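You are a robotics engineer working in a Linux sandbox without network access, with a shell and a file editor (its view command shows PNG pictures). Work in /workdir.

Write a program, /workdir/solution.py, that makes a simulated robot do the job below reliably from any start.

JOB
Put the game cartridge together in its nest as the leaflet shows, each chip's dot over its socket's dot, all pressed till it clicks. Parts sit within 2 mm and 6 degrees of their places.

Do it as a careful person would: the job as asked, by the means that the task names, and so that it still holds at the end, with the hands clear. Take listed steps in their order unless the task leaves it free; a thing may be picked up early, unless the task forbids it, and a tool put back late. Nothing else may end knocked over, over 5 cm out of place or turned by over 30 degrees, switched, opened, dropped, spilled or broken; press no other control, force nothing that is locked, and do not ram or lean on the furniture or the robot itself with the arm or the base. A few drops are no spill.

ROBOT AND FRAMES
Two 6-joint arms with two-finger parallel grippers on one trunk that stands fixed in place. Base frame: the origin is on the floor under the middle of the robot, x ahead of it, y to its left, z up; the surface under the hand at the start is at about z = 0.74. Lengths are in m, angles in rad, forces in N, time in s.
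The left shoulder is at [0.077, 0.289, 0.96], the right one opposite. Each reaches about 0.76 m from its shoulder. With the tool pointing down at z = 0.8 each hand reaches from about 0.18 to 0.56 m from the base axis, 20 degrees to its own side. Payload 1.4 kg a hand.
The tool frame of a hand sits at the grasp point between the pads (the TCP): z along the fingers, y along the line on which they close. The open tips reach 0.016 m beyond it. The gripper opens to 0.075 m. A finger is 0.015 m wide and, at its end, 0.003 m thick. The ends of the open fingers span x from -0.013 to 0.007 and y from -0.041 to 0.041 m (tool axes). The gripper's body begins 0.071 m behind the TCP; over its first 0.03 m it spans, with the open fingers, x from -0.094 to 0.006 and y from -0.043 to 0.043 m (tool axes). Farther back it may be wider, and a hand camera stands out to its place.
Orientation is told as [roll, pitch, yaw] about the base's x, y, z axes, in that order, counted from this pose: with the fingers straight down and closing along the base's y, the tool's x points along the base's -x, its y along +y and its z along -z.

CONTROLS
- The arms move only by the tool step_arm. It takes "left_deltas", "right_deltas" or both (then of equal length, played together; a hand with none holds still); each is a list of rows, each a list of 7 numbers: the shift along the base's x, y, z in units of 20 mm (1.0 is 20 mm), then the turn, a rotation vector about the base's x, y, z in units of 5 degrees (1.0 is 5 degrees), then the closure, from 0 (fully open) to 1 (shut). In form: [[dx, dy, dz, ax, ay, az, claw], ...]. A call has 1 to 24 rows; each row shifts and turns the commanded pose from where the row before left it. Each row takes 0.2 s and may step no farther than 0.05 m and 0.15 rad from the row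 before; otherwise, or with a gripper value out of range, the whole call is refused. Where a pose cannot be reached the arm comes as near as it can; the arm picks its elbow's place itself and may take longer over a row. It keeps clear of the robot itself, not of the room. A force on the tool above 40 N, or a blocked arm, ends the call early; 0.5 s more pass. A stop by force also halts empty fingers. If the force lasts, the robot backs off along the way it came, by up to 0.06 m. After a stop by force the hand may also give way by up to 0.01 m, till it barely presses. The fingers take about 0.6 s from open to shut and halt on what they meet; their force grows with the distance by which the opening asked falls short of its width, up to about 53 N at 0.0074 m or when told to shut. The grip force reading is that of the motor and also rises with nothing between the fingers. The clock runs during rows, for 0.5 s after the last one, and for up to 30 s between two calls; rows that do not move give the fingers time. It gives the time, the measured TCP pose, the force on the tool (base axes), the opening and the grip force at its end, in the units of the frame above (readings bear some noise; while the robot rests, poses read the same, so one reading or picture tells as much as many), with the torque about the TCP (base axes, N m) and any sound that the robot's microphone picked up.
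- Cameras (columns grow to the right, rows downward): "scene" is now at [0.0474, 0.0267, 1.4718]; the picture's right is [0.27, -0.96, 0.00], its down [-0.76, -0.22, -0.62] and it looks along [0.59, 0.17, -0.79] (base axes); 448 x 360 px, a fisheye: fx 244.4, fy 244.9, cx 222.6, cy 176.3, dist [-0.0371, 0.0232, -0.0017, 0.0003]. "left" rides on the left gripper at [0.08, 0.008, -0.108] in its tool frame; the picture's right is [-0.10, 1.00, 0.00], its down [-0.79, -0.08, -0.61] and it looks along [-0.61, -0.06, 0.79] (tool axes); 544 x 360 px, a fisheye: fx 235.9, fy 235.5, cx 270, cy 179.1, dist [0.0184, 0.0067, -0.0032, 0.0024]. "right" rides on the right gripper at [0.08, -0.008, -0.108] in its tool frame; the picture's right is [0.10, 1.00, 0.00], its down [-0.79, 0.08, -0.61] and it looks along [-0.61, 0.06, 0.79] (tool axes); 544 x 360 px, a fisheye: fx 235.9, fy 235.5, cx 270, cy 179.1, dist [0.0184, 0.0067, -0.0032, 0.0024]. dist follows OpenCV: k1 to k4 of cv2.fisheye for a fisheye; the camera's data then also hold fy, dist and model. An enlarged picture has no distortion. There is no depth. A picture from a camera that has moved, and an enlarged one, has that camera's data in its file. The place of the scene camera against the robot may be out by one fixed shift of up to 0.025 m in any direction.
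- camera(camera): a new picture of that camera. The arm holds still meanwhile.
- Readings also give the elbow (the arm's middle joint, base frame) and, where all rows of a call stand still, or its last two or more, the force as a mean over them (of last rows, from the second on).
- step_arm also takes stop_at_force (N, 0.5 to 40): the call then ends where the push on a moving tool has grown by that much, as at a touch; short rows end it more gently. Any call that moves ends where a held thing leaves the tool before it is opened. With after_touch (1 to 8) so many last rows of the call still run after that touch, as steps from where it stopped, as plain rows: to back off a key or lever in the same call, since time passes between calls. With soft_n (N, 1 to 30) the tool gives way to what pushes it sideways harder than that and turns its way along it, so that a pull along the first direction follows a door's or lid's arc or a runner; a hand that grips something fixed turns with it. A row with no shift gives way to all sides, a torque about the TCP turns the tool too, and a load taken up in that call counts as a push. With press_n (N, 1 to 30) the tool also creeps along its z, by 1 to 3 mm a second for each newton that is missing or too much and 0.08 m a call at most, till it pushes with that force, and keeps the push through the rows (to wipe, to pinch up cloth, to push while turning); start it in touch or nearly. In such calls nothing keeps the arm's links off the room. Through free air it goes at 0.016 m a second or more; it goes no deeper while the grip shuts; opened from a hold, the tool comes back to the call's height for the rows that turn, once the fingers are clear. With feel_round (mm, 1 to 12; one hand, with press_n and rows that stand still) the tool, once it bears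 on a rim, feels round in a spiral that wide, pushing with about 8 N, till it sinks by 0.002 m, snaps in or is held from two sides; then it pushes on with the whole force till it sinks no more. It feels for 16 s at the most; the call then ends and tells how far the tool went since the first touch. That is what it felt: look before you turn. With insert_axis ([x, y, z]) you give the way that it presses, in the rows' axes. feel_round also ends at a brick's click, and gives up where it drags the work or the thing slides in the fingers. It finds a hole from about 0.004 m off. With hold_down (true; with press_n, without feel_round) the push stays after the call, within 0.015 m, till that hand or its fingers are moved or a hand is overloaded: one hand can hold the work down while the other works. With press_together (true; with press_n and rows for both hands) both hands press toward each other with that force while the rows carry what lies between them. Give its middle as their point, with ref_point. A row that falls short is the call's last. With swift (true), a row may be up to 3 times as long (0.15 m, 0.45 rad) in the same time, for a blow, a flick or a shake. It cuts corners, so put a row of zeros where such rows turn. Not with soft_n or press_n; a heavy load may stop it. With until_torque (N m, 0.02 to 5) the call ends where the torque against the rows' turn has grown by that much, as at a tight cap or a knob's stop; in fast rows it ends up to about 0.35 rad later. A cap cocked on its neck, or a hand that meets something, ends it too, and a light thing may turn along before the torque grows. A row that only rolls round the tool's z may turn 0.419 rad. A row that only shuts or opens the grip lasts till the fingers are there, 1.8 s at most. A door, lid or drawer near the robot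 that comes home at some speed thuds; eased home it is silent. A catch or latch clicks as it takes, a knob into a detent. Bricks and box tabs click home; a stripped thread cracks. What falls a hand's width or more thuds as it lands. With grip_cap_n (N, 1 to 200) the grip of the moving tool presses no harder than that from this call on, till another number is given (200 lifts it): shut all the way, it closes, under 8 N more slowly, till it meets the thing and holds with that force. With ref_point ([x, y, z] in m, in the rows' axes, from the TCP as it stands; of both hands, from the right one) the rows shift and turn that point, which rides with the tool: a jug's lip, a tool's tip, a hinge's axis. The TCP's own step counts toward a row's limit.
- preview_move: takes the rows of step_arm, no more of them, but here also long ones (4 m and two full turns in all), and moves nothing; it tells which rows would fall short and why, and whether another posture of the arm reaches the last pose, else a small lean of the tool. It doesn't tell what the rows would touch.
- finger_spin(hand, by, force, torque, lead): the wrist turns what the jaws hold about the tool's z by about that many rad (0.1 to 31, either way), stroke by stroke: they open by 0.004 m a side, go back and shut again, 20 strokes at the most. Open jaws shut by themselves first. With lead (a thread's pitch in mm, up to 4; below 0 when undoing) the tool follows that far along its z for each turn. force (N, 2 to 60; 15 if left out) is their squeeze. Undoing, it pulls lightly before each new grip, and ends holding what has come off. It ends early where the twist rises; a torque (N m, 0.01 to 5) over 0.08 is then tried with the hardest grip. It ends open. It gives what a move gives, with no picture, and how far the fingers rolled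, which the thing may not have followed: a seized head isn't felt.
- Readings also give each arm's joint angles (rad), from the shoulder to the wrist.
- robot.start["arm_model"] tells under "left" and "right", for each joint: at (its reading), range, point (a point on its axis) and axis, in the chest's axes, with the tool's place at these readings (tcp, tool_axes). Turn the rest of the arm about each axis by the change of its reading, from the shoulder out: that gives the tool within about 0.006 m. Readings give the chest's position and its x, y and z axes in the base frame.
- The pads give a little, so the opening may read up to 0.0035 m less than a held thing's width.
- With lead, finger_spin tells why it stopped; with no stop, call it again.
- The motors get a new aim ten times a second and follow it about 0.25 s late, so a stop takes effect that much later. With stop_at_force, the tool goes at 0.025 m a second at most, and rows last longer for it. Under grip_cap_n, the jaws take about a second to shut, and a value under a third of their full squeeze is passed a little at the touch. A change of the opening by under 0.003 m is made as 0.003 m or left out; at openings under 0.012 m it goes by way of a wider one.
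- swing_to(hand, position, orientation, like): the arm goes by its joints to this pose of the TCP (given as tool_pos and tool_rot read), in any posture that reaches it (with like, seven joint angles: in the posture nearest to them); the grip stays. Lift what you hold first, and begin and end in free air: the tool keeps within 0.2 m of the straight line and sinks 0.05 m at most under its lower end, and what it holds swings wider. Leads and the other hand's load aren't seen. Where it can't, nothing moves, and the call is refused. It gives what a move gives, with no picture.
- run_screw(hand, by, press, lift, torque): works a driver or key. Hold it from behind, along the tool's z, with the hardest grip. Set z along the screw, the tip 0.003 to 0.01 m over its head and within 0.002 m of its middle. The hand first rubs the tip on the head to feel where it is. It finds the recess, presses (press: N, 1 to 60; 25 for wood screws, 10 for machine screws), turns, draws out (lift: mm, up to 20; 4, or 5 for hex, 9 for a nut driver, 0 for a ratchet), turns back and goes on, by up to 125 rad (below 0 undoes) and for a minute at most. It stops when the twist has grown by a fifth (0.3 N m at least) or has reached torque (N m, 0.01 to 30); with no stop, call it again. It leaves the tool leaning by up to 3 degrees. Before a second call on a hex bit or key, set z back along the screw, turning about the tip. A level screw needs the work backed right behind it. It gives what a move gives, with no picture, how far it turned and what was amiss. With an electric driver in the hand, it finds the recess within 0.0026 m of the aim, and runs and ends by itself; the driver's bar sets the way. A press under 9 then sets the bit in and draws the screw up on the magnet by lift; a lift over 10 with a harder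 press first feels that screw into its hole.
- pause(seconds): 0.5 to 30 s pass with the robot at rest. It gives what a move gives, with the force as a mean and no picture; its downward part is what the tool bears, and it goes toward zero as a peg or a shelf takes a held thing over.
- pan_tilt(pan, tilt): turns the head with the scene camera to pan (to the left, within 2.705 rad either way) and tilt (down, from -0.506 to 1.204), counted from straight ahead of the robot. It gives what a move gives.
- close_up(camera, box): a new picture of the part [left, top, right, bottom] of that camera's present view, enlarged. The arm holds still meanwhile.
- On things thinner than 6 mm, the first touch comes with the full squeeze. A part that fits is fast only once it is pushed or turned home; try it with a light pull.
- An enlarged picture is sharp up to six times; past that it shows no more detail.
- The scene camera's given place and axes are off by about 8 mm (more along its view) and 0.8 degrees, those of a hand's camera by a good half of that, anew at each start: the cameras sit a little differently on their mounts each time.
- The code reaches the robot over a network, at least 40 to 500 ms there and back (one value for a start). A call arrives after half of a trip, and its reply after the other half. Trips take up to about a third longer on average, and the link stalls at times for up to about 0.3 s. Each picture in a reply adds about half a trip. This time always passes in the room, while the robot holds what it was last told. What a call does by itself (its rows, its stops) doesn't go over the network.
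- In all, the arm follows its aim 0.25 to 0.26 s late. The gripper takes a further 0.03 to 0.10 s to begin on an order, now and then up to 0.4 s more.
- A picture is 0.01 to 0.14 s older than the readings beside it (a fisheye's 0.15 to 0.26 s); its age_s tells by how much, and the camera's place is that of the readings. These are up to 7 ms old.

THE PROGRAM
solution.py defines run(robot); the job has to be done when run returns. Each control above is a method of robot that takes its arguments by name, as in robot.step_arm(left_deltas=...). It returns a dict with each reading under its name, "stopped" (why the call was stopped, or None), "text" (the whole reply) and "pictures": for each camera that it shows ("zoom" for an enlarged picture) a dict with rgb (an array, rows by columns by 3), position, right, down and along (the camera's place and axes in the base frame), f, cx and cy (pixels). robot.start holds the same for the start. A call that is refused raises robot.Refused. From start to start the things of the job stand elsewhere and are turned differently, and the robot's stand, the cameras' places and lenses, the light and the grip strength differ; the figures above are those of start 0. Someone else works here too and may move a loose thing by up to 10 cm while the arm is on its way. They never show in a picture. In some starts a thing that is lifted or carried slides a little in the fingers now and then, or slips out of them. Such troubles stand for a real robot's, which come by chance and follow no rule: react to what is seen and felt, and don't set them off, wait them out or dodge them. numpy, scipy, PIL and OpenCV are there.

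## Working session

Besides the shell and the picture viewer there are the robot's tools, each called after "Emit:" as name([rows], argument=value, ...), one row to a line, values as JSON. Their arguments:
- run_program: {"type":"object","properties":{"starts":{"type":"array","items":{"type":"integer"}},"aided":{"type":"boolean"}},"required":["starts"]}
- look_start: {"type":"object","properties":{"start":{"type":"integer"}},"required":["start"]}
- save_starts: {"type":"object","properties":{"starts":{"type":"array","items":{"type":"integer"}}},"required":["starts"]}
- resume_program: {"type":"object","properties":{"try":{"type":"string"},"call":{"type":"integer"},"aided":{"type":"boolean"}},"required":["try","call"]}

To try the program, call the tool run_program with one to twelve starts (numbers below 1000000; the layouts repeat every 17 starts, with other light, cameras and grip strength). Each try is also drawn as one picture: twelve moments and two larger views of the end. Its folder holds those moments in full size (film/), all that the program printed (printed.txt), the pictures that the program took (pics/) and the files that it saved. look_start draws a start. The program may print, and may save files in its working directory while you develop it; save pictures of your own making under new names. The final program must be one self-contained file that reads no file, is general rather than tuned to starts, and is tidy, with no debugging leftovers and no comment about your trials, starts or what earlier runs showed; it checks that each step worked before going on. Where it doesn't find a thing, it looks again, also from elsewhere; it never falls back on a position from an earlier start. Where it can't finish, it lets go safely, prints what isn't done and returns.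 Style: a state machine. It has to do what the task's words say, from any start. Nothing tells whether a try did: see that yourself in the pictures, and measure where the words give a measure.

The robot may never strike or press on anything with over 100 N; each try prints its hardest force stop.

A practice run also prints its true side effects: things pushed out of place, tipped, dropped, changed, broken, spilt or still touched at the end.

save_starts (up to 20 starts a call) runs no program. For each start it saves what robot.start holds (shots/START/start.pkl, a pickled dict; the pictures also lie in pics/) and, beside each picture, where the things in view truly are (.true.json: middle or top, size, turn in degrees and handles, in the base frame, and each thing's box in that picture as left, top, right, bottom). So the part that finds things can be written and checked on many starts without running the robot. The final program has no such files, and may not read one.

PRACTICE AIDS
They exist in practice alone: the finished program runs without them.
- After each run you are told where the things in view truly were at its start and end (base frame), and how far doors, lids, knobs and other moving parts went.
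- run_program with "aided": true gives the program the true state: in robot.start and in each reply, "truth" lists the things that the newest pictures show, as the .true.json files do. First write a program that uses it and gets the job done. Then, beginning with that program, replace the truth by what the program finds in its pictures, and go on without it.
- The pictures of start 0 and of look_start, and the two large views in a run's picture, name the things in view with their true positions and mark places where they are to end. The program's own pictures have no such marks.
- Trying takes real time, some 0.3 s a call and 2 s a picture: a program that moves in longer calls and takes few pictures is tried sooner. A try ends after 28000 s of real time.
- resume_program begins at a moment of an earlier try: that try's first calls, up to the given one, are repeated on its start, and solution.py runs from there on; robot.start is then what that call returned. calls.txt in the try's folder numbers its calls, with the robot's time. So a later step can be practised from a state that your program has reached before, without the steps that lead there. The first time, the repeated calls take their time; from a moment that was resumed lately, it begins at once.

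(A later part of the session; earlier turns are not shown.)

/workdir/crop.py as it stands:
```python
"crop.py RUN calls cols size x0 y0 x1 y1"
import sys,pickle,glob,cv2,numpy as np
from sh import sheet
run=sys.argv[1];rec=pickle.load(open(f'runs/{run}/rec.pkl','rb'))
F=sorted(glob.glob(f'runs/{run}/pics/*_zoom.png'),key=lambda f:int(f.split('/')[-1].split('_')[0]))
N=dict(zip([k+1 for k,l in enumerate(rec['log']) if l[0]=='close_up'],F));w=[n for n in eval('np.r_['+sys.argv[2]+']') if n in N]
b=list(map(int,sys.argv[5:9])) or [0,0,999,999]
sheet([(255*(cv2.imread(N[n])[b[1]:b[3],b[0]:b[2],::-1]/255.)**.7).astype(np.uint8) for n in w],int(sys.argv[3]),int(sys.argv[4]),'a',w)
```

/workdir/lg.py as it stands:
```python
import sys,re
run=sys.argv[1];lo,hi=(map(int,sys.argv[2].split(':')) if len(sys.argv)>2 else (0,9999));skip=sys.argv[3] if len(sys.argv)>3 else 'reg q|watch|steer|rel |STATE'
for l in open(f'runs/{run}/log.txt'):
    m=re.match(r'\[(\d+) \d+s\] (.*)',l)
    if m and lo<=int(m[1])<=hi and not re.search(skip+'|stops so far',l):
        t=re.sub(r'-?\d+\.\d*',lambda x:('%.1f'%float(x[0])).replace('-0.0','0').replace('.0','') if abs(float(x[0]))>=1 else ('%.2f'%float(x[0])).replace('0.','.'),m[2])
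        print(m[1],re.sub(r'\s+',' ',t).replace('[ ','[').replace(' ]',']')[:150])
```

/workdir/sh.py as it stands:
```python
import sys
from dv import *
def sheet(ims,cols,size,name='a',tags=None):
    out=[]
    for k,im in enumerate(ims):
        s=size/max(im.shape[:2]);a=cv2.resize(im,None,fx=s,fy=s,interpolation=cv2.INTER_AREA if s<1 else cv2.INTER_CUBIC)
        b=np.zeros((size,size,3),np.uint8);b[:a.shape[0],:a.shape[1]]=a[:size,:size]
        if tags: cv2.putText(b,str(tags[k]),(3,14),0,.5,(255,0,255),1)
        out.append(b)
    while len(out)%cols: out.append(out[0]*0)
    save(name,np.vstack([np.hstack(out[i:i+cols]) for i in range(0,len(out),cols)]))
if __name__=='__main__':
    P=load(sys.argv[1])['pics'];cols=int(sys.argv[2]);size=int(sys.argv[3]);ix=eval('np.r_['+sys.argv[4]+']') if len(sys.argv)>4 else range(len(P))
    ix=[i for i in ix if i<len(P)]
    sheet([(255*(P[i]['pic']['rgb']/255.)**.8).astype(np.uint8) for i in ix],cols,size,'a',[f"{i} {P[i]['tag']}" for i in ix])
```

Emit:
run_program(starts=[1,2,3,5,7,8,9])

```text
start 1: the program ran to its end; ended at 347 s after 355 calls; force stops 0; side effects: none; picture: runs/013_start1/film.png
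truly, at the start (base frame, m): cartridge board middle [0.395, 0.25, 0.763], turned 90.0 degrees; game chip middle [0.41, -0.015, 0.762], turned -90.0 degrees; save chip middle [0.34, -0.015, 0.762], turned 90.0 degrees; lock chip middle [0.27, -0.015, 0.762], turned 0.0 degrees; coin cell middle [0.375, -0.08, 0.759], turned -90.0 degrees; tin shield middle [0.305, -0.08, 0.759], turned -90.0 degrees; cartridge front shell middle [0.254, 0.125, 0.754], turned -32.0 degrees; cartridge back shell middle [0.36, 0.11, 0.76], turned -90.0 degrees; teal job tray middle [0.325, 0.11, 0.767], turned -90.0 degrees; white parts box inner wall middle [0.272, -0.6, 0.741], turned to 0.0 degrees (shut 90.0, open 0.0); leaflet middle [0.58, 0.11, 0.873], turned -90.0 degrees; white parts box wall top middle [0.272, -0.625, 0.741], turned to -0.0 degrees (shut 90.0, open 0.0); white parts box front wall middle [0.272, -0.651, 0.741], turned to -0.0 degrees (shut 90.0, open 0.0); white parts box left front ear middle [0.381, -0.648, 0.741], turned to -0.0 degrees (shut 90.0, open 0.0); white parts box right front ear middle [0.163, -0.648, 0.741], turned to -0.0 degrees (shut 90.0, open 0.0); white parts box middle [0.272, -0.75, 0.741], turned -180.0 degrees
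truly, at the end (base frame, m): cartridge board middle [0.359, 0.111, 0.763], turned -90.0 degrees; game chip middle [0.373, 0.119, 0.766], turned -90.0 degrees; save chip middle [0.346, 0.124, 0.766], turned -91.0 degrees; lock chip middle [0.346, 0.099, 0.766], turned -91.0 degrees; coin cell middle [0.372, 0.083, 0.764], turned -61.0 degrees; tin shield middle [0.345, 0.08, 0.764], turned -90.0 degrees; cartridge front shell middle [0.359, 0.111, 0.768], turned -90.0 degrees; white parts box inner wall middle [0.272, -0.6, 0.741], turned to 0.0 degrees (shut 90.0, open 0.0); white parts box wall top middle [0.272, -0.625, 0.741], turned to -0.0 degrees (shut 90.0, open 0.0); white parts box front wall middle [0.272, -0.651, 0.741], turned to -0.0 degrees (shut 90.0, open 0.0); white parts box right front ear middle [0.163, -0.648, 0.741], turned to -0.0 degrees (shut 90.0, open 0.0); white parts box left front ear middle [0.381, -0.648, 0.741], turned to -0.0 degrees (shut 90.0, open 0.0); teal job tray middle [0.325, 0.11, 0.767], turned -90.0 degrees; cartridge back shell middle [0.359, 0.111, 0.76], turned -90.0 degrees; white parts box middle [0.272, -0.75, 0.741], turned -180.0 degrees; white parts box right side middle [0.163, -0.75, 0.741], turned to 0.0 degrees (shut 90.0, open 0.0)
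truly, parts that move: white parts box inner wall turns from 90 (shut) to 0 (open) degrees: 0 at the start, 0 to 0 on the way, 0 at the end; white parts box wall top turns from 90 (shut) to 0 (open) degrees: -0 at the start, -0 to -0 on the way, -0 at the end; white parts box front wall turns from 90 (shut) to 0 (open) degrees: -0 at the start, -0 to -0 on the way, -0 at the end; white parts box left front ear turns from 90 (shut) to 0 (open) degrees: -0 at the start, -0 to -0 on the way, -0 at the end; white parts box right front ear turns from 90 (shut) to 0 (open) degrees: -0 at the start, -0 to -0 on the way, -0 at the end; white parts box left side turns from 90 (shut) to 0 (open) degrees: 0 at the start, 0 to 0 on the way, 0 at the end; white parts box right side turns from 90 (shut) to 0 (open) degrees: 0 at the start, 0 to 0 on the way, 0 at the end
The cartridge is together.

start 2: the program ran to its end; ended at 497 s after 457 calls; force stops 0; side effects: none; picture: runs/013_start2/film.png
truly, at the start (base frame, m): cartridge board middle [0.495, 0.15, 0.763], turned 90.0 degrees; game chip middle [0.51, -0.115, 0.762], turned -90.0 degrees; save chip middle [0.44, -0.115, 0.762], turned 90.0 degrees; lock chip middle [0.37, -0.115, 0.762], turned 0.0 degrees; coin cell middle [0.475, -0.18, 0.759], turned -90.0 degrees; tin shield middle [0.405, -0.18, 0.759], turned -90.0 degrees; cartridge front shell middle [0.315, 0.128, 0.754], turned 26.0 degrees; teal job tray middle [0.425, 0.01, 0.767], turned -90.0 degrees; cartridge back shell middle [0.46, 0.01, 0.76], turned -90.0 degrees; white parts box inner wall middle [0.372, -0.7, 0.741], turned to 0.0 degrees (shut 90.0, open 0.0); white parts box right front ear middle [0.263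, -0.748, 0.741], turned to -0.0 degrees (shut 90.0, open 0.0); white parts box wall top middle [0.372, -0.725, 0.741], turned to -0.0 degrees (shut 90.0, open 0.0); white parts box front wall middle [0.372, -0.751, 0.741], turned to -0.0 degrees (shut 90.0, open 0.0); white parts box left front ear middle [0.481, -0.748, 0.741], turned to -0.0 degrees (shut 90.0, open 0.0); white parts box right side middle [0.263, -0.85, 0.741], turned to 0.0 degrees (shut 90.0, open 0.0); leaflet middle [0.68, 0.01, 0.873], turned -90.0 degrees
truly, at the end (base frame, m): cartridge board middle [0.46, 0.01, 0.763], turned -90.0 degrees; game chip middle [0.473, 0.018, 0.766], turned -90.0 degrees; save chip middle [0.446, 0.023, 0.766], turned -90.0 degrees; lock chip middle [0.447, -0.001, 0.766], turned -92.0 degrees; coin cell middle [0.473, -0.018, 0.764], turned -78.0 degrees; tin shield middle [0.446, -0.02, 0.764], turned -90.0 degrees; cartridge front shell middle [0.46, 0.01, 0.768], turned -90.0 degrees; white parts box inner wall middle [0.372, -0.7, 0.741], turned to 0.0 degrees (shut 90.0, open 0.0); white parts box wall top middle [0.372, -0.725, 0.741], turned to -0.0 degrees (shut 90.0, open 0.0); white parts box right front ear middle [0.263, -0.748, 0.741], turned to -0.0 degrees (shut 90.0, open 0.0); white parts box front wall middle [0.372, -0.751, 0.741], turned to -0.0 degrees (shut 90.0, open 0.0)
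truly, parts that move: white parts box inner wall turns from 90 (shut) to 0 (open) degrees: 0 at the start, 0 to 0 on the way, 0 at the end; white parts box right front ear turns from 90 (shut) to 0 (open) degrees: -0 at the start, -0 to -0 on the way, -0 at the end; white parts box wall top turns from 90 (shut) to 0 (open) degrees: -0 at the start, -0 to -0 on the way, -0 at the end; white parts box front wall turns from 90 (shut) to 0 (open) degrees: -0 at the start, -0 to -0 on the way, -0 at the end; white parts box left front ear turns from 90 (shut) to 0 (open) degrees: -0 at the start, -0 to -0 on the way, -0 at the end; white parts box right side turns from 90 (shut) to 0 (open) degrees: 0 at the start, 0 to 0 on the way, 0 at the end
The cartridge is together.

start 3: the program ran to its end; ended at 478 s after 393 calls; force stops 0; side effects: none; picture: runs/013_start3/film.png
truly, at the start (base frame, m): cartridge board middle [0.495, 0.1, 0.763], turned 90.0 degrees; game chip middle [0.51, -0.165, 0.762], turned -90.0 degrees; save chip middle [0.44, -0.165, 0.762], turned 90.0 degrees; lock chip middle [0.37, -0.165, 0.762], turned 0.0 degrees; coin cell middle [0.475, -0.23, 0.759], turned -90.0 degrees; tin shield middle [0.405, -0.23, 0.759], turned -90.0 degrees; cartridge front shell middle [0.338, -0.052, 0.754], turned 149.0 degrees; teal job tray middle [0.425, -0.04, 0.767], turned -90.0 degrees; cartridge back shell middle [0.46, -0.04, 0.76], turned -90.0 degrees; white parts box inner wall middle [0.372, -0.75, 0.741], turned to 0.0 degrees (shut 90.0, open 0.0); white parts box right front ear middle [0.263, -0.799, 0.741], turned to -0.0 degrees (shut 90.0, open 0.0); white parts box wall top middle [0.372, -0.775,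 0.741], turned to -0.0 degrees (shut 90.0, open 0.0); leaflet middle [0.68, -0.04, 0.873], turned -90.0 degrees; white parts box front wall middle [0.372, -0.801, 0.741], turned to -0.0 degrees (shut 90.0, open 0.0)
truly, at the end (base frame, m): cartridge board middle [0.459, -0.039, 0.763], turned -90.0 degrees; game chip middle [0.473, -0.031, 0.766], turned -90.0 degrees; save chip middle [0.446, -0.026, 0.766], turned -91.0 degrees; lock chip middle [0.446, -0.051, 0.766], turned -91.0 degrees; coin cell middle [0.472, -0.067, 0.764], turned -23.0 degrees; tin shield middle [0.431, -0.067, 0.769], turned -157.0 degrees; cartridge front shell middle [0.338, -0.052, 0.754], turned 149.0 degrees; white parts box inner wall middle [0.372, -0.75, 0.741], turned to 0.0 degrees (shut 90.0, open 0.0); white parts box wall top middle [0.372, -0.775, 0.741], turned to -0.0 degrees (shut 90.0, open 0.0); white parts box right front ear middle [0.263, -0.799, 0.741], turned to -0.0 degrees (shut 90.0, open 0.0)
truly, parts that move: white parts box inner wall turns from 90 (shut) to 0 (open) degrees: 0 at the start, 0 to 0 on the way, 0 at the end; white parts box right front ear turns from 90 (shut) to 0 (open) degrees: -0 at the start, -0 to -0 on the way, -0 at the end; white parts box wall top turns from 90 (shut) to 0 (open) degrees: -0 at the start, -0 to -0 on the way, -0 at the end; white parts box front wall turns from 90 (shut) to 0 (open) degrees: -0 at the start, -0 to -0 on the way, -0 at the end
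Giving up on the tin shield: no arm can bring it to its seat.
Not in place: tin shield, front shell.

start 5: the program ran to its end; ended at 599 s after 427 calls; force stops 0; side effects: none; picture: runs/013_start5/film.png
truly, at the start (base frame, m): cartridge board middle [0.545, 0.15, 0.763], turned 90.0 degrees; game chip middle [0.56, -0.115, 0.762], turned -90.0 degrees; save chip middle [0.49, -0.115, 0.762], turned 90.0 degrees; lock chip middle [0.42, -0.115, 0.762], turned 0.0 degrees; coin cell middle [0.525, -0.18, 0.759], turned -90.0 degrees; tin shield middle [0.455, -0.18, 0.759], turned -90.0 degrees; cartridge front shell middle [0.413, 0.221, 0.754], turned -176.0 degrees; white parts box inner wall middle [0.422, -0.7, 0.741], turned to 0.0 degrees (shut 90.0, open 0.0); white parts box right front ear middle [0.313, -0.749, 0.741], turned to -0.0 degrees (shut 90.0, open 0.0); white parts box wall top middle [0.422, -0.725, 0.741], turned to -0.0 degrees (shut 90.0, open 0.0); white parts box front wall middle [0.422, -0.751, 0.741], turned to -0.0 degrees (shut 90.0, open 0.0)
truly, at the end (base frame, m): cartridge board middle [0.51, 0.01, 0.763], turned -90.0 degrees; game chip middle [0.523, 0.018, 0.766], turned -90.0 degrees; save chip middle [0.496, 0.023, 0.766], turned -90.0 degrees; lock chip middle [0.497, -0.001, 0.766], turned -91.0 degrees; coin cell middle [0.535, -0.179, 0.756], turned -77.0 degrees; tin shield middle [0.455, -0.18, 0.759], turned -90.0 degrees; cartridge front shell middle [0.413, 0.221, 0.754], turned -176.0 degrees; white parts box right front ear middle [0.313, -0.749, 0.741], turned to -0.0 degrees (shut 90.0, open 0.0); white parts box inner wall middle [0.422, -0.7, 0.741], turned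 to 0.0 degrees (shut 90.0, open 0.0); white parts box wall top middle [0.422, -0.725, 0.741], turned to -0.0 degrees (shut 90.0, open 0.0)
truly, parts that move: white parts box inner wall turns from 90 (shut) to 0 (open) degrees: 0 at the start, 0 to 0 on the way, 0 at the end; white parts box right front ear turns from 90 (shut) to 0 (open) degrees: -0 at the start, -0 to -0 on the way, -0 at the end; white parts box wall top turns from 90 (shut) to 0 (open) degrees: -0 at the start, -0 to -0 on the way, -0 at the end; white parts box front wall turns from 90 (shut) to 0 (open) degrees: -0 at the start, -0 to -0 on the way, -0 at the end
Giving up on the coin cell: it is not where it was.
Not in place: coin cell, tin shield, front shell.

start 7: the program ran to its end; ended at 412 s after 361 calls; force stops 0; side effects: none; picture: runs/013_start7/film.png
truly, at the start (base frame, m): cartridge board middle [0.395, 0.2, 0.763], turned 90.0 degrees; game chip middle [0.41, -0.065, 0.762], turned -90.0 degrees; save chip middle [0.34, -0.065, 0.762], turned 90.0 degrees; lock chip middle [0.27, -0.065, 0.762], turned 0.0 degrees; coin cell middle [0.375, -0.13, 0.759], turned -90.0 degrees; tin shield middle [0.305, -0.13, 0.759], turned -90.0 degrees; cartridge front shell middle [0.251, 0.067, 0.754], turned -6.0 degrees; cartridge back shell middle [0.36, 0.06, 0.76], turned -90.0 degrees; teal job tray middle [0.325, 0.06, 0.767], turned -90.0 degrees; white parts box inner wall middle [0.272, -0.65, 0.741], turned to 0.0 degrees (shut 90.0, open 0.0); leaflet middle [0.58, 0.06, 0.873], turned -90.0 degrees; white parts box wall top middle [0.272, -0.675, 0.741], turned to -0.0 degrees (shut 90.0, open 0.0); white parts box front wall middle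 [0.272, -0.701, 0.741], turned to -0.0 degrees (shut 90.0, open 0.0); white parts box right front ear middle [0.163, -0.699, 0.741], turned to -0.0 degrees (shut 90.0, open 0.0); white parts box left front ear middle [0.381, -0.699, 0.741], turned to -0.0 degrees (shut 90.0, open 0.0); white parts box middle [0.272, -0.8, 0.741], turned -180.0 degrees
truly, at the end (base frame, m): cartridge board middle [0.36, 0.059, 0.763], turned -90.0 degrees; game chip middle [0.373, 0.067, 0.766], turned -89.0 degrees; save chip middle [0.346, 0.072, 0.766], turned -89.0 degrees; lock chip middle [0.347, 0.048, 0.766], turned -90.0 degrees; coin cell middle [0.373, 0.031, 0.764], turned -43.0 degrees; tin shield middle [0.346, 0.029, 0.764], turned -89.0 degrees; cartridge front shell middle [0.241, 0.121, 0.754], turned 1.0 degrees; white parts box inner wall middle [0.272, -0.65, 0.741], turned to 0.0 degrees (shut 90.0, open 0.0); white parts box wall top middle [0.272, -0.675, 0.741], turned to -0.0 degrees (shut 90.0, open 0.0); white parts box front wall middle [0.272, -0.701, 0.741], turned to -0.0 degrees (shut 90.0, open 0.0); white parts box left front ear middle [0.381, -0.699, 0.741], turned to -0.0 degrees (shut 90.0, open 0.0); white parts box right front ear middle [0.163, -0.699, 0.741], turned to -0.0 degrees (shut 90.0, open 0.0); teal job tray middle [0.325, 0.06, 0.767], turned -90.0 degrees; cartridge back shell middle [0.36, 0.06, 0.76], turned -90.0 degrees
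truly, parts that move: white parts box inner wall turns from 90 (shut) to 0 (open) degrees: 0 at the start, 0 to 0 on the way, 0 at the end; white parts box wall top turns from 90 (shut) to 0 (open) degrees: -0 at the start, -0 to -0 on the way, -0 at the end; white parts box front wall turns from 90 (shut) to 0 (open) degrees: -0 at the start, -0 to -0 on the way, -0 at the end; white parts box right front ear turns from 90 (shut) to 0 (open) degrees: -0 at the start, -0 to -0 on the way, -0 at the end; white parts box left front ear turns from 90 (shut) to 0 (open) degrees: -0 at the start, -0 to -0 on the way, -0 at the end; white parts box right side turns from 90 (shut) to 0 (open) degrees: 0 at the start, 0 to 0 on the way, 0 at the end
Giving up on the front shell: the arm did not get there.
Not in place: front shell.

start 8: the program ran to its end; ended at 741 s after 802 calls; force stops 0; side effects: none; picture: runs/013_start8/film.png
truly, at the start (base frame, m): cartridge board middle [0.495, 0.25, 0.763], turned 90.0 degrees; game chip middle [0.51, -0.015, 0.762], turned -90.0 degrees; save chip middle [0.44, -0.015, 0.762], turned 90.0 degrees; lock chip middle [0.37, -0.015, 0.762], turned 0.0 degrees; coin cell middle [0.475, -0.08, 0.759], turned -90.0 degrees; tin shield middle [0.405, -0.08, 0.759], turned -90.0 degrees; cartridge front shell middle [0.394, 0.279, 0.754], turned -153.0 degrees; teal job tray middle [0.425, 0.11, 0.767], turned -90.0 degrees; cartridge back shell middle [0.46, 0.11, 0.76], turned -90.0 degrees; white parts box inner wall middle [0.372, -0.6, 0.741], turned to 0.0 degrees (shut 90.0, open 0.0); white parts box wall top middle [0.372, -0.625, 0.741], turned to -0.0 degrees (shut 90.0, open 0.0);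 white parts box right front ear middle [0.263, -0.649, 0.741], turned to -0.0 degrees (shut 90.0, open 0.0); white parts box front wall middle [0.372, -0.651, 0.741], turned to -0.0 degrees (shut 90.0, open 0.0); white parts box left front ear middle [0.481, -0.649, 0.741], turned to -0.0 degrees (shut 90.0, open 0.0); leaflet middle [0.68, 0.11, 0.873], turned -90.0 degrees; white parts box right side middle [0.263, -0.75, 0.741], turned to 0.0 degrees (shut 90.0, open 0.0)
truly, at the end (base frame, m): cartridge board middle [0.46, 0.11, 0.763], turned -90.0 degrees; game chip middle [0.473, 0.118, 0.766], turned -90.0 degrees; save chip middle [0.446, 0.123, 0.766], turned -90.0 degrees; lock chip middle [0.447, 0.098, 0.766], turned -91.0 degrees; coin cell middle [0.473, 0.082, 0.764], turned -142.0 degrees; tin shield middle [0.446, 0.079, 0.764], turned -91.0 degrees; cartridge front shell middle [0.46, 0.11, 0.768], turned -90.0 degrees; white parts box inner wall middle [0.372, -0.6, 0.741], turned to 0.0 degrees (shut 90.0, open 0.0); white parts box wall top middle [0.372, -0.625, 0.741], turned to -0.0 degrees (shut 90.0, open 0.0); white parts box right front ear middle [0.263, -0.649, 0.741], turned to -0.0 degrees (shut 90.0, open 0.0); white parts box front wall middle [0.372, -0.651, 0.741], turned to -0.0 degrees (shut 90.0, open 0.0); teal job tray middle [0.425, 0.11, 0.767], turned -90.0 degrees; white parts box left front ear middle [0.481, -0.649, 0.741], turned to -0.0 degrees (shut 90.0, open 0.0); cartridge back shell middle [0.46, 0.11, 0.76], turned -90.0 degrees; white parts box right side middle [0.263, -0.75, 0.741], turned to 0.0 degrees (shut 90.0, open 0.0); white parts box middle [0.372, -0.75, 0.741], turned -180.0 degrees
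truly, parts that move: white parts box inner wall turns from 90 (shut) to 0 (open) degrees: 0 at the start, 0 to 0 on the way, 0 at the end; white parts box wall top turns from 90 (shut) to 0 (open) degrees: -0 at the start, -0 to -0 on the way, -0 at the end; white parts box right front ear turns from 90 (shut) to 0 (open) degrees: -0 at the start, -0 to -0 on the way, -0 at the end; white parts box front wall turns from 90 (shut) to 0 (open) degrees: -0 at the start, -0 to -0 on the way, -0 at the end; white parts box left front ear turns from 90 (shut) to 0 (open) degrees: -0 at the start, -0 to -0 on the way, -0 at the end; white parts box right side turns from 90 (shut) to 0 (open) degrees: 0 at the start, 0 to 0 on the way, 0 at the end
The cartridge is together.

start 9: the program ran to its end; ended at 695 s after 672 calls; force stops 0; side effects: none; picture: runs/013_start9/film.png
truly, at the start (base frame, m): cartridge board middle [0.495, 0.2, 0.763], turned 90.0 degrees; game chip middle [0.51, -0.065, 0.762], turned -90.0 degrees; save chip middle [0.44, -0.065, 0.762], turned 90.0 degrees; lock chip middle [0.37, -0.065, 0.762], turned 0.0 degrees; coin cell middle [0.475, -0.13, 0.759], turned -90.0 degrees; tin shield middle [0.405, -0.13, 0.759], turned -90.0 degrees; cartridge front shell middle [0.309, 0.164, 0.754], turned 148.0 degrees; white parts box inner wall middle [0.372, -0.65, 0.741], turned to 0.0 degrees (shut 90.0, open 0.0); teal job tray middle [0.425, 0.06, 0.767], turned -90.0 degrees; cartridge back shell middle [0.46, 0.06, 0.76], turned -90.0 degrees; white parts box wall top middle [0.372, -0.675, 0.741], turned to -0.0 degrees (shut 90.0, open 0.0); white parts box right front ear middle [0.263, -0.698, 0.741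], turned to -0.0 degrees (shut 90.0, open 0.0); white parts box front wall middle [0.372, -0.701, 0.741], turned to -0.0 degrees (shut 90.0, open 0.0); white parts box left front ear middle [0.481, -0.698, 0.741], turned to -0.0 degrees (shut 90.0, open 0.0); white parts box right side middle [0.263, -0.8, 0.741], turned to 0.0 degrees (shut 90.0, open 0.0); white parts box middle [0.372, -0.8, 0.741], turned -180.0 degrees
truly, at the end (base frame, m): cartridge board middle [0.459, 0.06, 0.763], turned -90.0 degrees; game chip middle [0.473, 0.068, 0.766], turned -91.0 degrees; save chip middle [0.446, 0.073, 0.766], turned -90.0 degrees; lock chip middle [0.446, 0.048, 0.766], turned -89.0 degrees; coin cell middle [0.477, -0.138, 0.758], turned -175.0 degrees; tin shield middle [0.405, -0.13, 0.759], turned -90.0 degrees; cartridge front shell middle [0.309, 0.164, 0.754], turned 149.0 degrees; white parts box inner wall middle [0.372, -0.65, 0.741], turned to 0.0 degrees (shut 90.0, open 0.0); white parts box wall top middle [0.372, -0.675, 0.741], turned to -0.0 degrees (shut 90.0, open 0.0); white parts box right front ear middle [0.263, -0.698, 0.741], turned to -0.0 degrees (shut 90.0, open 0.0); white parts box front wall middle [0.372, -0.701, 0.741], turned to -0.0 degrees (shut 90.0, open 0.0); white parts box left front ear middle [0.481, -0.698, 0.741], turned to -0.0 degrees (shut 90.0, open 0.0); teal job tray middle [0.425, 0.06, 0.767], turned -90.0 degrees; cartridge back shell middle [0.459, 0.06, 0.76], turned -90.0 degrees
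truly, parts that move: white parts box inner wall turns from 90 (shut) to 0 (open) degrees: 0 at the start, 0 to 0 on the way, 0 at the end; white parts box wall top turns from 90 (shut) to 0 (open) degrees: -0 at the start, -0 to -0 on the way, -0 at the end; white parts box right front ear turns from 90 (shut) to 0 (open) degrees: -0 at the start, -0 to -0 on the way, -0 at the end; white parts box front wall turns from 90 (shut) to 0 (open) degrees: -0 at the start, -0 to -0 on the way, -0 at the end; white parts box left front ear turns from 90 (shut) to 0 (open) degrees: -0 at the start, -0 to -0 on the way, -0 at the end; white parts box right side turns from 90 (shut) to 0 (open) degrees: 0 at the start, 0 to 0 on the way, 0 at the end
Giving up on the coin cell: it is not where it was expected.
Not in place: coin cell, tin shield, front shell.
```

```bash
cd /workdir; cp solution.py sol013.py; echo == 3; python3 lg.py 013_start3 300:999 | cut -c1-110|head -30; echo == 5; python3 lg.py 013_start5 270:999 | cut -c1-110 | head -50; echo == 7; python3 lg.py 013_start7 320:999 | cut -c1-110 | head -14;  echo == 9; python3 lg.py 013_start9 0:999 | grep -v -E "snap|bore|rest|SLID\?" | cut -c1-110 | tail -62
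```

```text
== 3
301 rest .92 [.06 -.35 .74 2 .68 -.00] False
311 TEXT heard: snap
311 bore 16 [-2.4, -.80, 13.9]
314 rest .87 [.01 -.02 -1.1 .62 .25 -.00] True
317 seek 12 1 [-54.5 -190.1 8 .24 .00]
317 route right 18.1 90.2 -.00 True [-13.8 -30.3 13.1] 90.1
330 closed 17.3 [.52 -.27 -.11 -.48 -.08 -.70]
331 SLID [-1.1 .01 -.01 -.10 -.08 .15]
356 landed [-.63 -.13 1.2 -.22 -.25 .36] .96 4.6
359 rest .80 [-1.4 -9.5 5 3.9 1.9 -.57] False
359 TROUBLE it is not in its seat
362 tilted .69 .71 3 [-16.6 -41.5 5.8]
362 seek 12 .69 [-16.5 -41.7 5.8 88.8 .00]
362 TROUBLE no arm can bring it to its seat
364 tilted .64 .73 21.3 [-16.5 -41.5 7.1]
364 seek 12 .64 [-16.4 -37.5 5.8 89.6 .00]
364 TROUBLE no arm can bring it to its seat
366 tilted .63 .70 21.2 [-16.6 -41 6.4]
366 seek 12 .63 [-16.4 -37.2 5.8 89.6 .00]
366 TROUBLE no arm can bring it to its seat
368 tilted .61 .68 11.9 [-27.4 -49.5 .28]
368 seek 12 .61 [-28.2 -43 -.00 .37 .00]
368 tilted .63 .65 4.1 [-24.8 -52.3 19.2]
368 seek 55 .63 [-24.8 -52.4 18 1.2 .00]
368 route right 18.1 91.2 -.00 True [-13.8 -30.3 13.1] 90.1
377 closed .00 [-2.1 .55 -.96 1.8 1.2 -.73]
378 TROUBLE the fingers missed it
381 tilted .65 .68 3.6 [-16.6 -41.5 6]
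381 seek 12 .65 [-16.5 -41.7 5.8 88.4 .00]
381 TROUBLE no arm can bring it to its seat
== 5
283 closed 12.8 [-.13 .02 1.1 .12 -.11 .10]
299 landed [-.08 -.12 1.2 -.20 .22 .03] .19 5.6
302 rest .92 [-.20 .18 1.5 -.28 -.24 -.08] False
311 TEXT heard: snap
311 bore 22 [-1, 1.3, 22.2]
314 rest .89 [-.05 .04 .37 -.26 .49 -.01] True
319 seek 12 .88 [-89.7 -124.9 10.2 179.3 .00]
319 route left 20.1 -.67 25 True [-13.4 -11.4 14.1] -90.1
332 closed 19.4 [-.16 .28 -.29 -1.1 .29 .59]
347 landed [-.52 -.33 .69 -.28 .50 -.77] 2.7 7.8
350 rest .84 [-.38 .16 1.1 .15 .47 .09] False
362 TEXT heard: snap
362 bore 16 [-1.3, 1.2, 16.8]
365 rest .76 [.01 -.03 -.04 -.13 -.00 -.08] True
371 seek 12 1 [15 -190.1 9 .00 .00]
371 route right 19.6 .00 25 True [12.6 -27.9 14.3] 59.9
382 closed .00 [-3.2 .73 1.4 .07 .81 .62]
383 TROUBLE the fingers missed it
387 tilted .43 .91 36.7 [23.8 -189.2 8.3]
387 seek 12 .91 [23.8 -189.2 8.3 7.9 36.7]
387 route right 19.6 7.9 45 True [12.6 -27.9 14.3] 89.9
387 TROUBLE the arm did not get there
389 tilted .46 .95 36.7 [23.9 -189.2 8.4]
389 seek 12 .95 [23.9 -189.2 8.4 -2.4 36.7]
389 TROUBLE no arm can bring it to its seat
391 tilted .62 .93 36.3 [23.9 -189.2 8.4]
391 seek 12 .93 [23.9 -189.2 8.4 17.2 36.3]
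391 route right 19.6 17.2 45 True [12.6 -27.9 14.3] 29.9
393 TROUBLE the arm did not get there
396 tilted .47 .89 33.7 [22.9 -188.8 .99]
396 seek 12 .89 [22.9 -188.8 .99 11.8 33.7]
396 route right 19.6 11.8 45 True [12.6 -27.9 14.3] 29.9
398 TROUBLE it is not where it was
401 tilted .46 .92 35 [23.2 -188.7 1.1]
401 seek 12 .92 [23.2 -188.7 1.1 16.7 35]
401 route right 19.6 16.7 45 True [12.6 -27.9 14.3] 29.9
401 TROUBLE the arm did not get there
403 tilted .47 .88 39 [26.7 -188.5 7.8]
403 seek 12 .88 [26.7 -188.5 7.8 29 39]
403 route right 19.6 1.4 -15 True [12.6 -27.9 14.3] 149.9
405 TROUBLE it is not where it was
408 tilted .46 .89 34.3 [23 -188.5 .56]
408 seek 12 .89 [23 -188.5 .56 21.8 34.3]
408 route right 19.6 21.8 45 True [12.6 -27.9 14.3] 29.9
410 TROUBLE the hand's camera shows nothing known
414 tilted .47 .70 30.6 [24.8 -190.2 7.9]
414 seek 12 .70 [24.8 -190.2 7.9 16.8 30.6]
414 route right 19.6 16.8 45 True [12.6 -27.9 14.3] 29.9
416 TROUBLE it is not where it was
419 tilted .54 .93 35 [23.1 -188.5 .82]
== 7
322 TEXT heard: snap
322 bore 22 [1.8, 3.6, 20.1]
325 rest .97 [.03 -.01 .87 .35 -.02 .22] True
328 tilted .27 .31 14.4 [-95.4 3.9 1.5]
328 seek 12 .27 [-94.9 9.6 .00 90.8 .01]
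328 seek 55 .99 [-118.6 61.2 -.01 91.1 .03]
328 route right 58 -178.9 -.00 True [.00 .00 13.8] 90
331 TROUBLE the arm did not get there
332 TROUBLE the arm did not get there
333 TROUBLE the arm did not get there
334 TROUBLE the arm did not get there
340 seek 12 1 [-118.2 60.7 -.05 91.4 .01]
340 route right 58 -178.6 -.00 True [.00 .00 13.8] 90
344 TROUBLE the arm did not get there
== 9
545 seek 12 .84 [-81.8 -117.8 10.2 165.9 .00]
545 route left 20.1 -14.1 5 True [-13.2 -11.5 14.1] -89.8
567 TROUBLE the fingers do not get round it
570 tilted .85 .85 1.1 [-81.7 -117.6 10.4]
570 seek 12 .85 [-81.8 -117.4 10.2 165.6 .00]
570 route left 20.1 -14.4 5 True [-13.2 -11.5 14.1] -89.8
581 closed 19 [-.18 .62 -1.3 -.74 .68 .07]
596 landed [-.29 .41 1.3 .28 .15 .67] .87 5.3
616 seek 12 .96 [15.2 -190.5 9 6 .00]
616 route right 19.6 6 15 True [12.9 -27.9 14.3] 90.2
627 closed 2 [.87 -5.7 2.2 -.90 -.38 -.86]
628 TROUBLE the fingers missed it
631 tilted .42 .54 25.5 [19.6 -193.2 -1.7]
631 seek 12 .42 [20.1 -191 -.00 18 .00]
631 tilted .41 .58 23.5 [21.9 -192.7 -9.7]
631 seek 55 .58 [21.9 -192.7 -9.7 8.9 23.5]
631 TROUBLE it is not where it was expected
633 tilted .45 .50 4.8 [16.4 -192.5 9.4]
633 seek 12 .45 [16.5 -192.5 9 -.00 .00]
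633 tilted .37 .50 4.8 [16.4 -192.5 9.4]
633 seek 55 .50 [16.4 -192.5 9.4 -.12 4.8]
633 TROUBLE it is not where it was expected
645 tilted .43 .55 20.6 [15.4 -192.1 -.39]
645 seek 12 .43 [16.3 -192.8 -.00 18 .00]
645 tilted .38 .54 20 [19.1 -191 -9.3]
645 seek 55 .54 [19.1 -191 -9.3 26.2 20]
645 TROUBLE it is not where it was expected
647 tilted .41 .45 3.5 [15.5 -192.6 9.8]
647 seek 12 .41 [15 -192.8 9 .00 .00]
647 tilted .41 .50 24.9 [15 -195.5 -8.9]
647 seek 55 .41 [18.4 -192.8 -.00 18 .00]
647 TROUBLE it is not where it was expected
649 tilted .47 .41 14.1 [-16.3 -33.7 -1.3]
649 seek 12 .47 [-17.6 -34.8 16.6 .00 .00]
649 tilted .45 .47 3.2 [32.3 -46.4 5.5]
649 seek 55 .45 [-16.6 -33 -.00 7.7 .00]
649 TROUBLE it is not where it was expected
651 tilted .43 .51 18.1 [-18.6 -31.9 15.3]
651 seek 12 .43 [-10.8 -29.9 -.00 6 .00]
651 tilted .39 .49 .85 [-16.4 -29.4 22]
651 seek 55 .39 [-1.8 -29.7 .00 18 .00]
651 TROUBLE it is not where it was expected
664 tilted .41 .46 6.2 [-17.5 -29.8 19.2]
664 seek 12 .41 [-10.8 -32.6 .00 6 .00]
664 tilted .38 .51 3.8 [-18.1 -30.5 22.4]
664 seek 55 .51 [-18.1 -30.5 22.4 18.1 3.8]
664 TROUBLE it is not where it was expected
666 tilted .46 .47 6.1 [-14.3 -30.7 5.2]
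666 seek 12 .46 [-14.6 -30.2 5.8 6 .00]
666 tilted .46 .47 6.1 [-14.3 -30.7 5.2]
666 seek 55 .46 [-14.6 -30.2 5.8 6 .00]
666 TROUBLE it is not where it was expected
668 tilted .47 .47 10.1 [-13.1 -35.3 12.6]
668 seek 12 .47 [-16.3 -29.5 13.1 6 .00]
668 tilted .32 .46 3.2 [-18 -30.6 22.1]
668 seek 55 .46 [-18 -30.6 22.1 24.1 3.2]
668 TROUBLE it is not where it was expected
670 tilted .42 .45 1.7 [-1.8 -31.6 -.49]
670 seek 12 .42 [-2.2 -31.7 .00 18 .00]
670 tilted .42 .45 1.7 [-1.8 -31.6 -.49]
670 seek 55 .42 [-2.2 -31.7 .00 18 .00]
670 TROUBLE it is not where it was expected
```

```bash
cd /workdir; python3 lg.py 013_start3 350:360 'STATE' | cut -c1-100; python3 lg.py 013_start5 371:384 'STATE' | cut -c1-100;python3 lg.py 013_start9 616:629 'STATE' | cut -c1-100; python3 crop.py 013_start3 329,331,354,356,359,362 6 260 130 180 420 470; cp v/a.png v/a3.png; python3 crop.py 013_start5 375,377,379,381,386,387 6 260 130 180 420 470; cp v/a.png v/a5.png; python3 crop.py 013_start9 620,622,624,626,631,633 6 260 130 180 420 470; python3 -c "
import cv2,numpy as np
ims=[cv2.imread(f'v/{n}.png') for n in ('a3','a5','a')];cv2.imwrite('v/a.png',np.vstack(ims))"
```

```text
350  reg q .70 1104 [-.32 -.19 .03 -.04 .04 .07] sd [.90 1 1]
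350 watch .71 38 [-.17 .00 -.12 -.01 -.17 .01]
350 steer [.93 .08 2.1 .40 .07 -.66] 1.5
352  reg q .71 1100 [-.39 -.17 -.85 -.02 .08 -.08] sd [.90 1 1]
352 watch .68 38 [-.17 .00 -.12 -.01 -.15 .01]
352 steer [.83 .04 2.1 .38 .08 -.81] 1.5
354  reg q .71 1097 [-.40 .14 -.04 .01 .06 .10] sd [.90 1 1]
354 watch .74 38 [-.18 .00 -.12 -.01 -.18 .01]
354 steer [.80 .21 2 .45 .25 -.40] 1.1
356  reg q .69 1068 [.91 .09 1.4 .16 -.13 -.03] sd [.90 1 1]
356 watch .71 38 [-.14 .00 -.10 -.05 -.32 .08]
356 landed [-.63 -.13 1.2 -.22 -.25 .36] .96 4.6
359  reg q .67 1250 [-.68 -.29 -1.5 -.12 .17 -.01] sd [.90 1 1]
359 rest .80 [-1.4 -9.5 5 3.9 1.9 -.57] False
359 TROUBLE it is not in its seat
371  reg q .99 78 [-.01 .26 .15 -.02 -.00 .01] sd [.80 1.1 1.1]
371 seek 12 1 [15 -190.1 9 .00 .00]
371 route right 19.6 .00 25 True [12.6 -27.9 14.3] 59.9
373  reg q .95 456 [-2.7 -1.8 -.92 .54 .24 .38] sd [4.7 4.9 5.3]
375  reg q .97 399 [-.88 .12 .09 -.05 .05 .12] sd [1 1.1 1.2]
375 steer [1.9 -.24 1 -.08 -.40 .14] 1.1
377  reg q .97 399 [-.09 .08 .03 .01 -.01 -.05] sd [1 1.1 1.2]
377 steer [.58 -.43 .62 .00 -.07 -.17] .46
379  reg q .96 378 [-.21 1.4 .12 .04 -.05 .18] sd [1 1.1 1.2]
379 steer [-.77 -.70 -.79 -.09 .09 -.13] 1.6
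381  reg q .97 382 [-.12 -.51 -.16 .01 .03 -.15] sd [1 1.1 1.1]
381 steer [1.8 .18 -.03 .20 -.44 -.40] 1
382 closed .00 [-3.2 .73 1.4 .07 .81 .62]
383 TROUBLE the fingers missed it
616  reg q 1 175 [-.53 -.14 .43 .04 .11 .00] sd [.90 1 1]
616 seek 12 .96 [15.2 -190.5 9 6 .00]
616 route right 19.6 6 15 True [12.9 -27.9 14.3] 90.2
618  reg q .94 495 [-.45 -.48 -2.4 .30 .33 .07] sd [2.8 2.3 2.5]
620  reg q .93 440 [1.1 .00 .82 .09 -.24 .18] sd [1 1 1]
620 steer [-3.1 .65 -3.7 -.23 .41 -.10] 2.1
622  reg q .94 438 [-.73 -.27 -1.1 -.12 .09 .06] sd [1 1 1]
622 steer [-1.2 .69 .64 -.54 .38 -.21] .84
624  reg q .95 417 [.48 .59 .73 .16 -.11 .06] sd [1 1 1]
624 steer [-3.7 -1.1 -3.6 -.40 .50 .05] 7
626  reg q .95 409 [-.76 .82 -.67 -.00 .12 .09] sd [1 1 1]
626 steer [-.47 -.26 -.21 -.44 .21 .47] .55
627 closed 2 [.87 -5.7 2.2 -.90 -.38 -.86]
628 TROUBLE the fingers missed it
```

View /workdir/v/a.png

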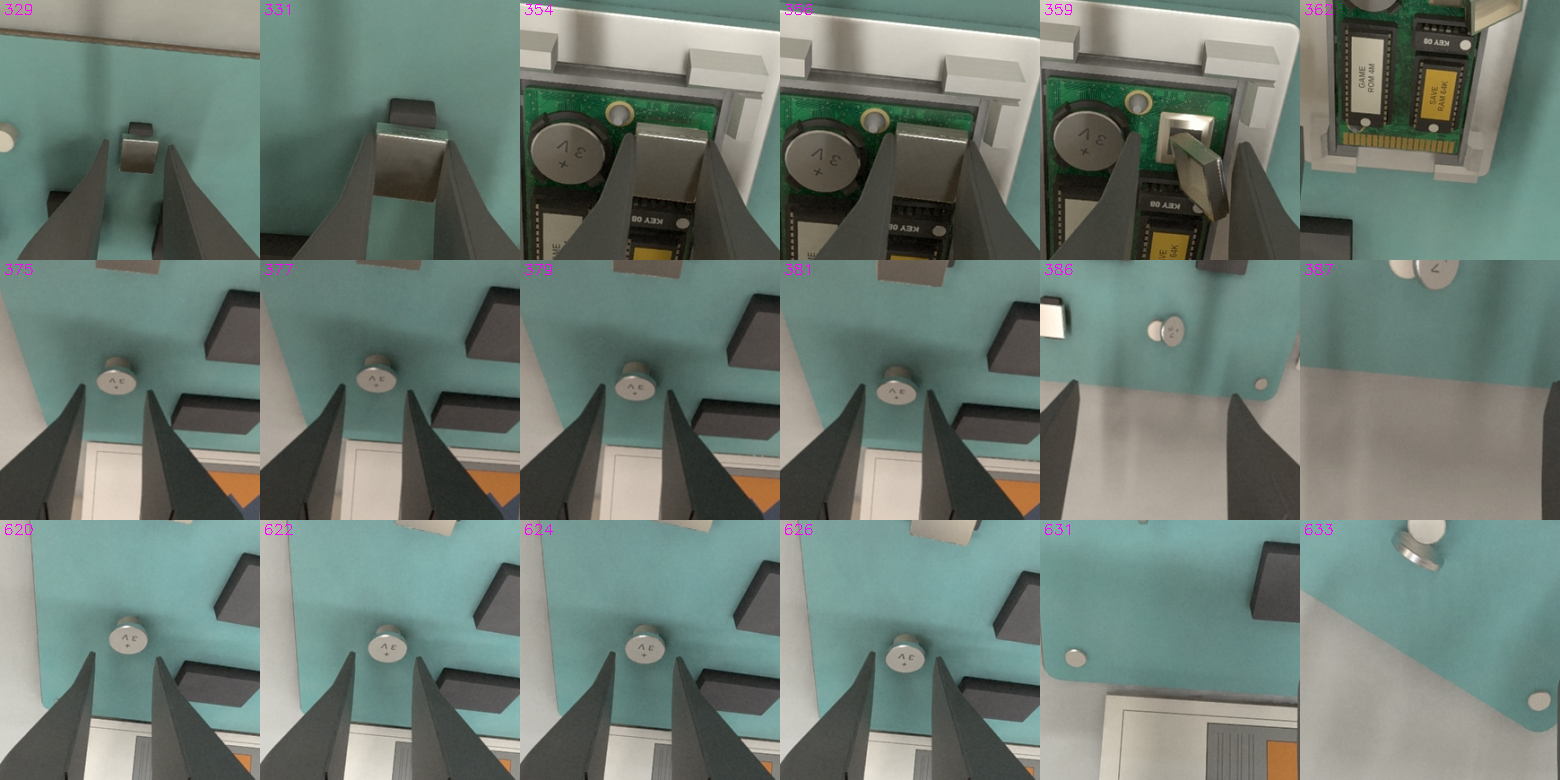

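```bash
cd /workdir && for s in 1 2 3 5 7 8 9; do echo == $s; python3 lg.py 013_start$s 0:999 | grep -E "TROUBLE|STOP|route|TEXT|SLID " | grep -v snap | cut -c1-100 | awk -v s=$s '{ if ((s==3&&$1>358)||(s==5&&$1>382)||(s==9&&$1>628)||(s==7&&$1>334)) next; sub(/\[.*\] /,""); sub(/route /,""); sub(/TROUBLE/,"!"); printf "%s; ", $0}'; echo; done; grep -m1 -A1 "^\[331" runs/013_start7/log.txt | cut -c1-450
```

```text
== 1
16 left 51 89.9 -.00 True -90; 52 left 40.4 -.01 -.00 True -.07; 107 left 15.8 -90 -10 True 89.9; 167 left 20.1 .45 -.00 True -90.1; 214 left 19.6 30 -.00 True 59.9; 256 left 18.1 -90 -.00 True -90.1; 279 SLID [-1.2 -.01 -.01 .07 -.01 -.11]; 314 left 58 -32.1 -.00 True -90; 
== 2
15 ! the hand's camera shows nothing known; 18 left 51 90 -.00 True -90; 32 SLID [-1.2 -.00 .02 -.12 -.32 .27]; 73 right 40.4 -.02 15 True -.07; 171 right 15.8 -90 10 True 89.9; 220 left 20.1 -.22 10 True -90.1; 287 right 19.6 -78 -.00 True -60.1; 308 SLID [-1.2 -.09 -.79 -.01 -1.6 .00]; 342 right 18.1 89.7 5 True 89.9; 385 left 58 25.3 -.00 True -90; 413 SLID [.91 .07 3.1 -.42 2.1 .07]; 413 ! it slid in the fingers; 413 left 57.1 -90.2 3.1 True -90.1; 
== 3
16 left 51 90.1 15 True -90; 38 SLID [-.94 -.05 -.01 -.05 -.33 .03]; 79 right 15.8 90.1 5 True 90.1; 148 right 15.8 -90.1 -.00 True 90.1; 204 right 20.1 -.05 -15 True -89.9; 267 right 19.6 .95 -.00 True 90.1; 317 right 18.1 90.2 -.00 True 90.1; 331 SLID [-1.1 .01 -.01 -.10 -.08 .15]; 
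== 5
16 left 51 90 -.00 False -90; 36 SLID [-.54 -.17 -.08 -.93 -.39 .11]; 56 left 51 -90.1 20 True -90; 109 right 40.4 .03 30 True -.08; 224 right 15.8 90.1 -.00 False -60; 258 left 15.8 -60 15 True -90.1; 319 left 20.1 -.67 25 True -90.1; 371 right 19.6 .00 25 True 59.9; 
== 7
16 left 51 90 -.00 True -90; 55 right 40.4 -.09 -.00 True .02; 107 left 30.3 -179.9 -20 True .02; 169 left 20.1 .83 -.00 True -90; 227 right 19.6 18 -.00 True 60; 276 right 18.1 90 -.00 True 90; 328 right 58 -178.9 -.00 True 90; 331 ! the arm did not get there; 332 ! the arm did not get there; 333 ! the arm did not get there; 334 ! the arm did not get there; 
== 8
16 left 51 90 -.00 True -90; 85 left 40.4 -.23 20 True .11; 203 left 15.8 -90 -.00 True 90.1; 273 left 20.1 .45 -.00 True -89.9; 378 ! it is not in its seat; 381 left 20.1 -97.4 -.00 True -89.9; 451 right 19.6 105.4 20 True 60.1; 515 left 18.1 -90 10 True -89.9; 617 ! it is not in its seat; 620 left 18.1 -91.8 -.00 True -89.9; 673 ! the hand does not line up; 673 left 17.1 -88.8 1.5 True -90; 730 left 58 27.6 -5 True 90; 748 SLID [1.2 -.06 2.1 .33 -.82 .84]; 748 ! it slid in the fingers; 748 left 57 89.2 -5.1 True 90.3; 750 SLID [-.99 .06 1.7 .15 -1.6 -.00]; 
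== 9
15 left 51 90.4 -.00 True -90; 74 right 40.4 -.02 25 True .23; 167 ! the hand does not line up; 167 right 39.4 .09 25.9 True .72; 279 STOPPED stopped in row 3 (right hand): the arm was blocked (hand on something outside); the comm; 282 ! it is not in its seat; 287 left 15.8 -88.4 -.00 True -89.8; 352 right 30.3 -.03 -.00 False -60; 391 ! something lies where it was to be put down; 391 right 29.2 -59.8 .58 False -59.8; 402 ! something lies where it was to be put down; 402 right 29.2 -59.9 .56 False -59.8; 413 ! something lies where it was to be put down; 413 right 29.2 -59.7 .56 False -59.8; 424 ! something lies where it was to be put down; 424 right 29.2 -59.5 .55 False -59.8; 440 left 15.8 24.7 -.00 True -89.8; 545 left 20.1 -14.1 5 True -89.8; 567 ! the fingers do not get round it; 570 left 20.1 -14.4 5 True -89.8; 616 right 19.6 6 15 True 90.2; 628 ! the fingers missed it; 
[331 340s] TROUBLE the arm did not get there
[331 340s] STATE locate front shell
```

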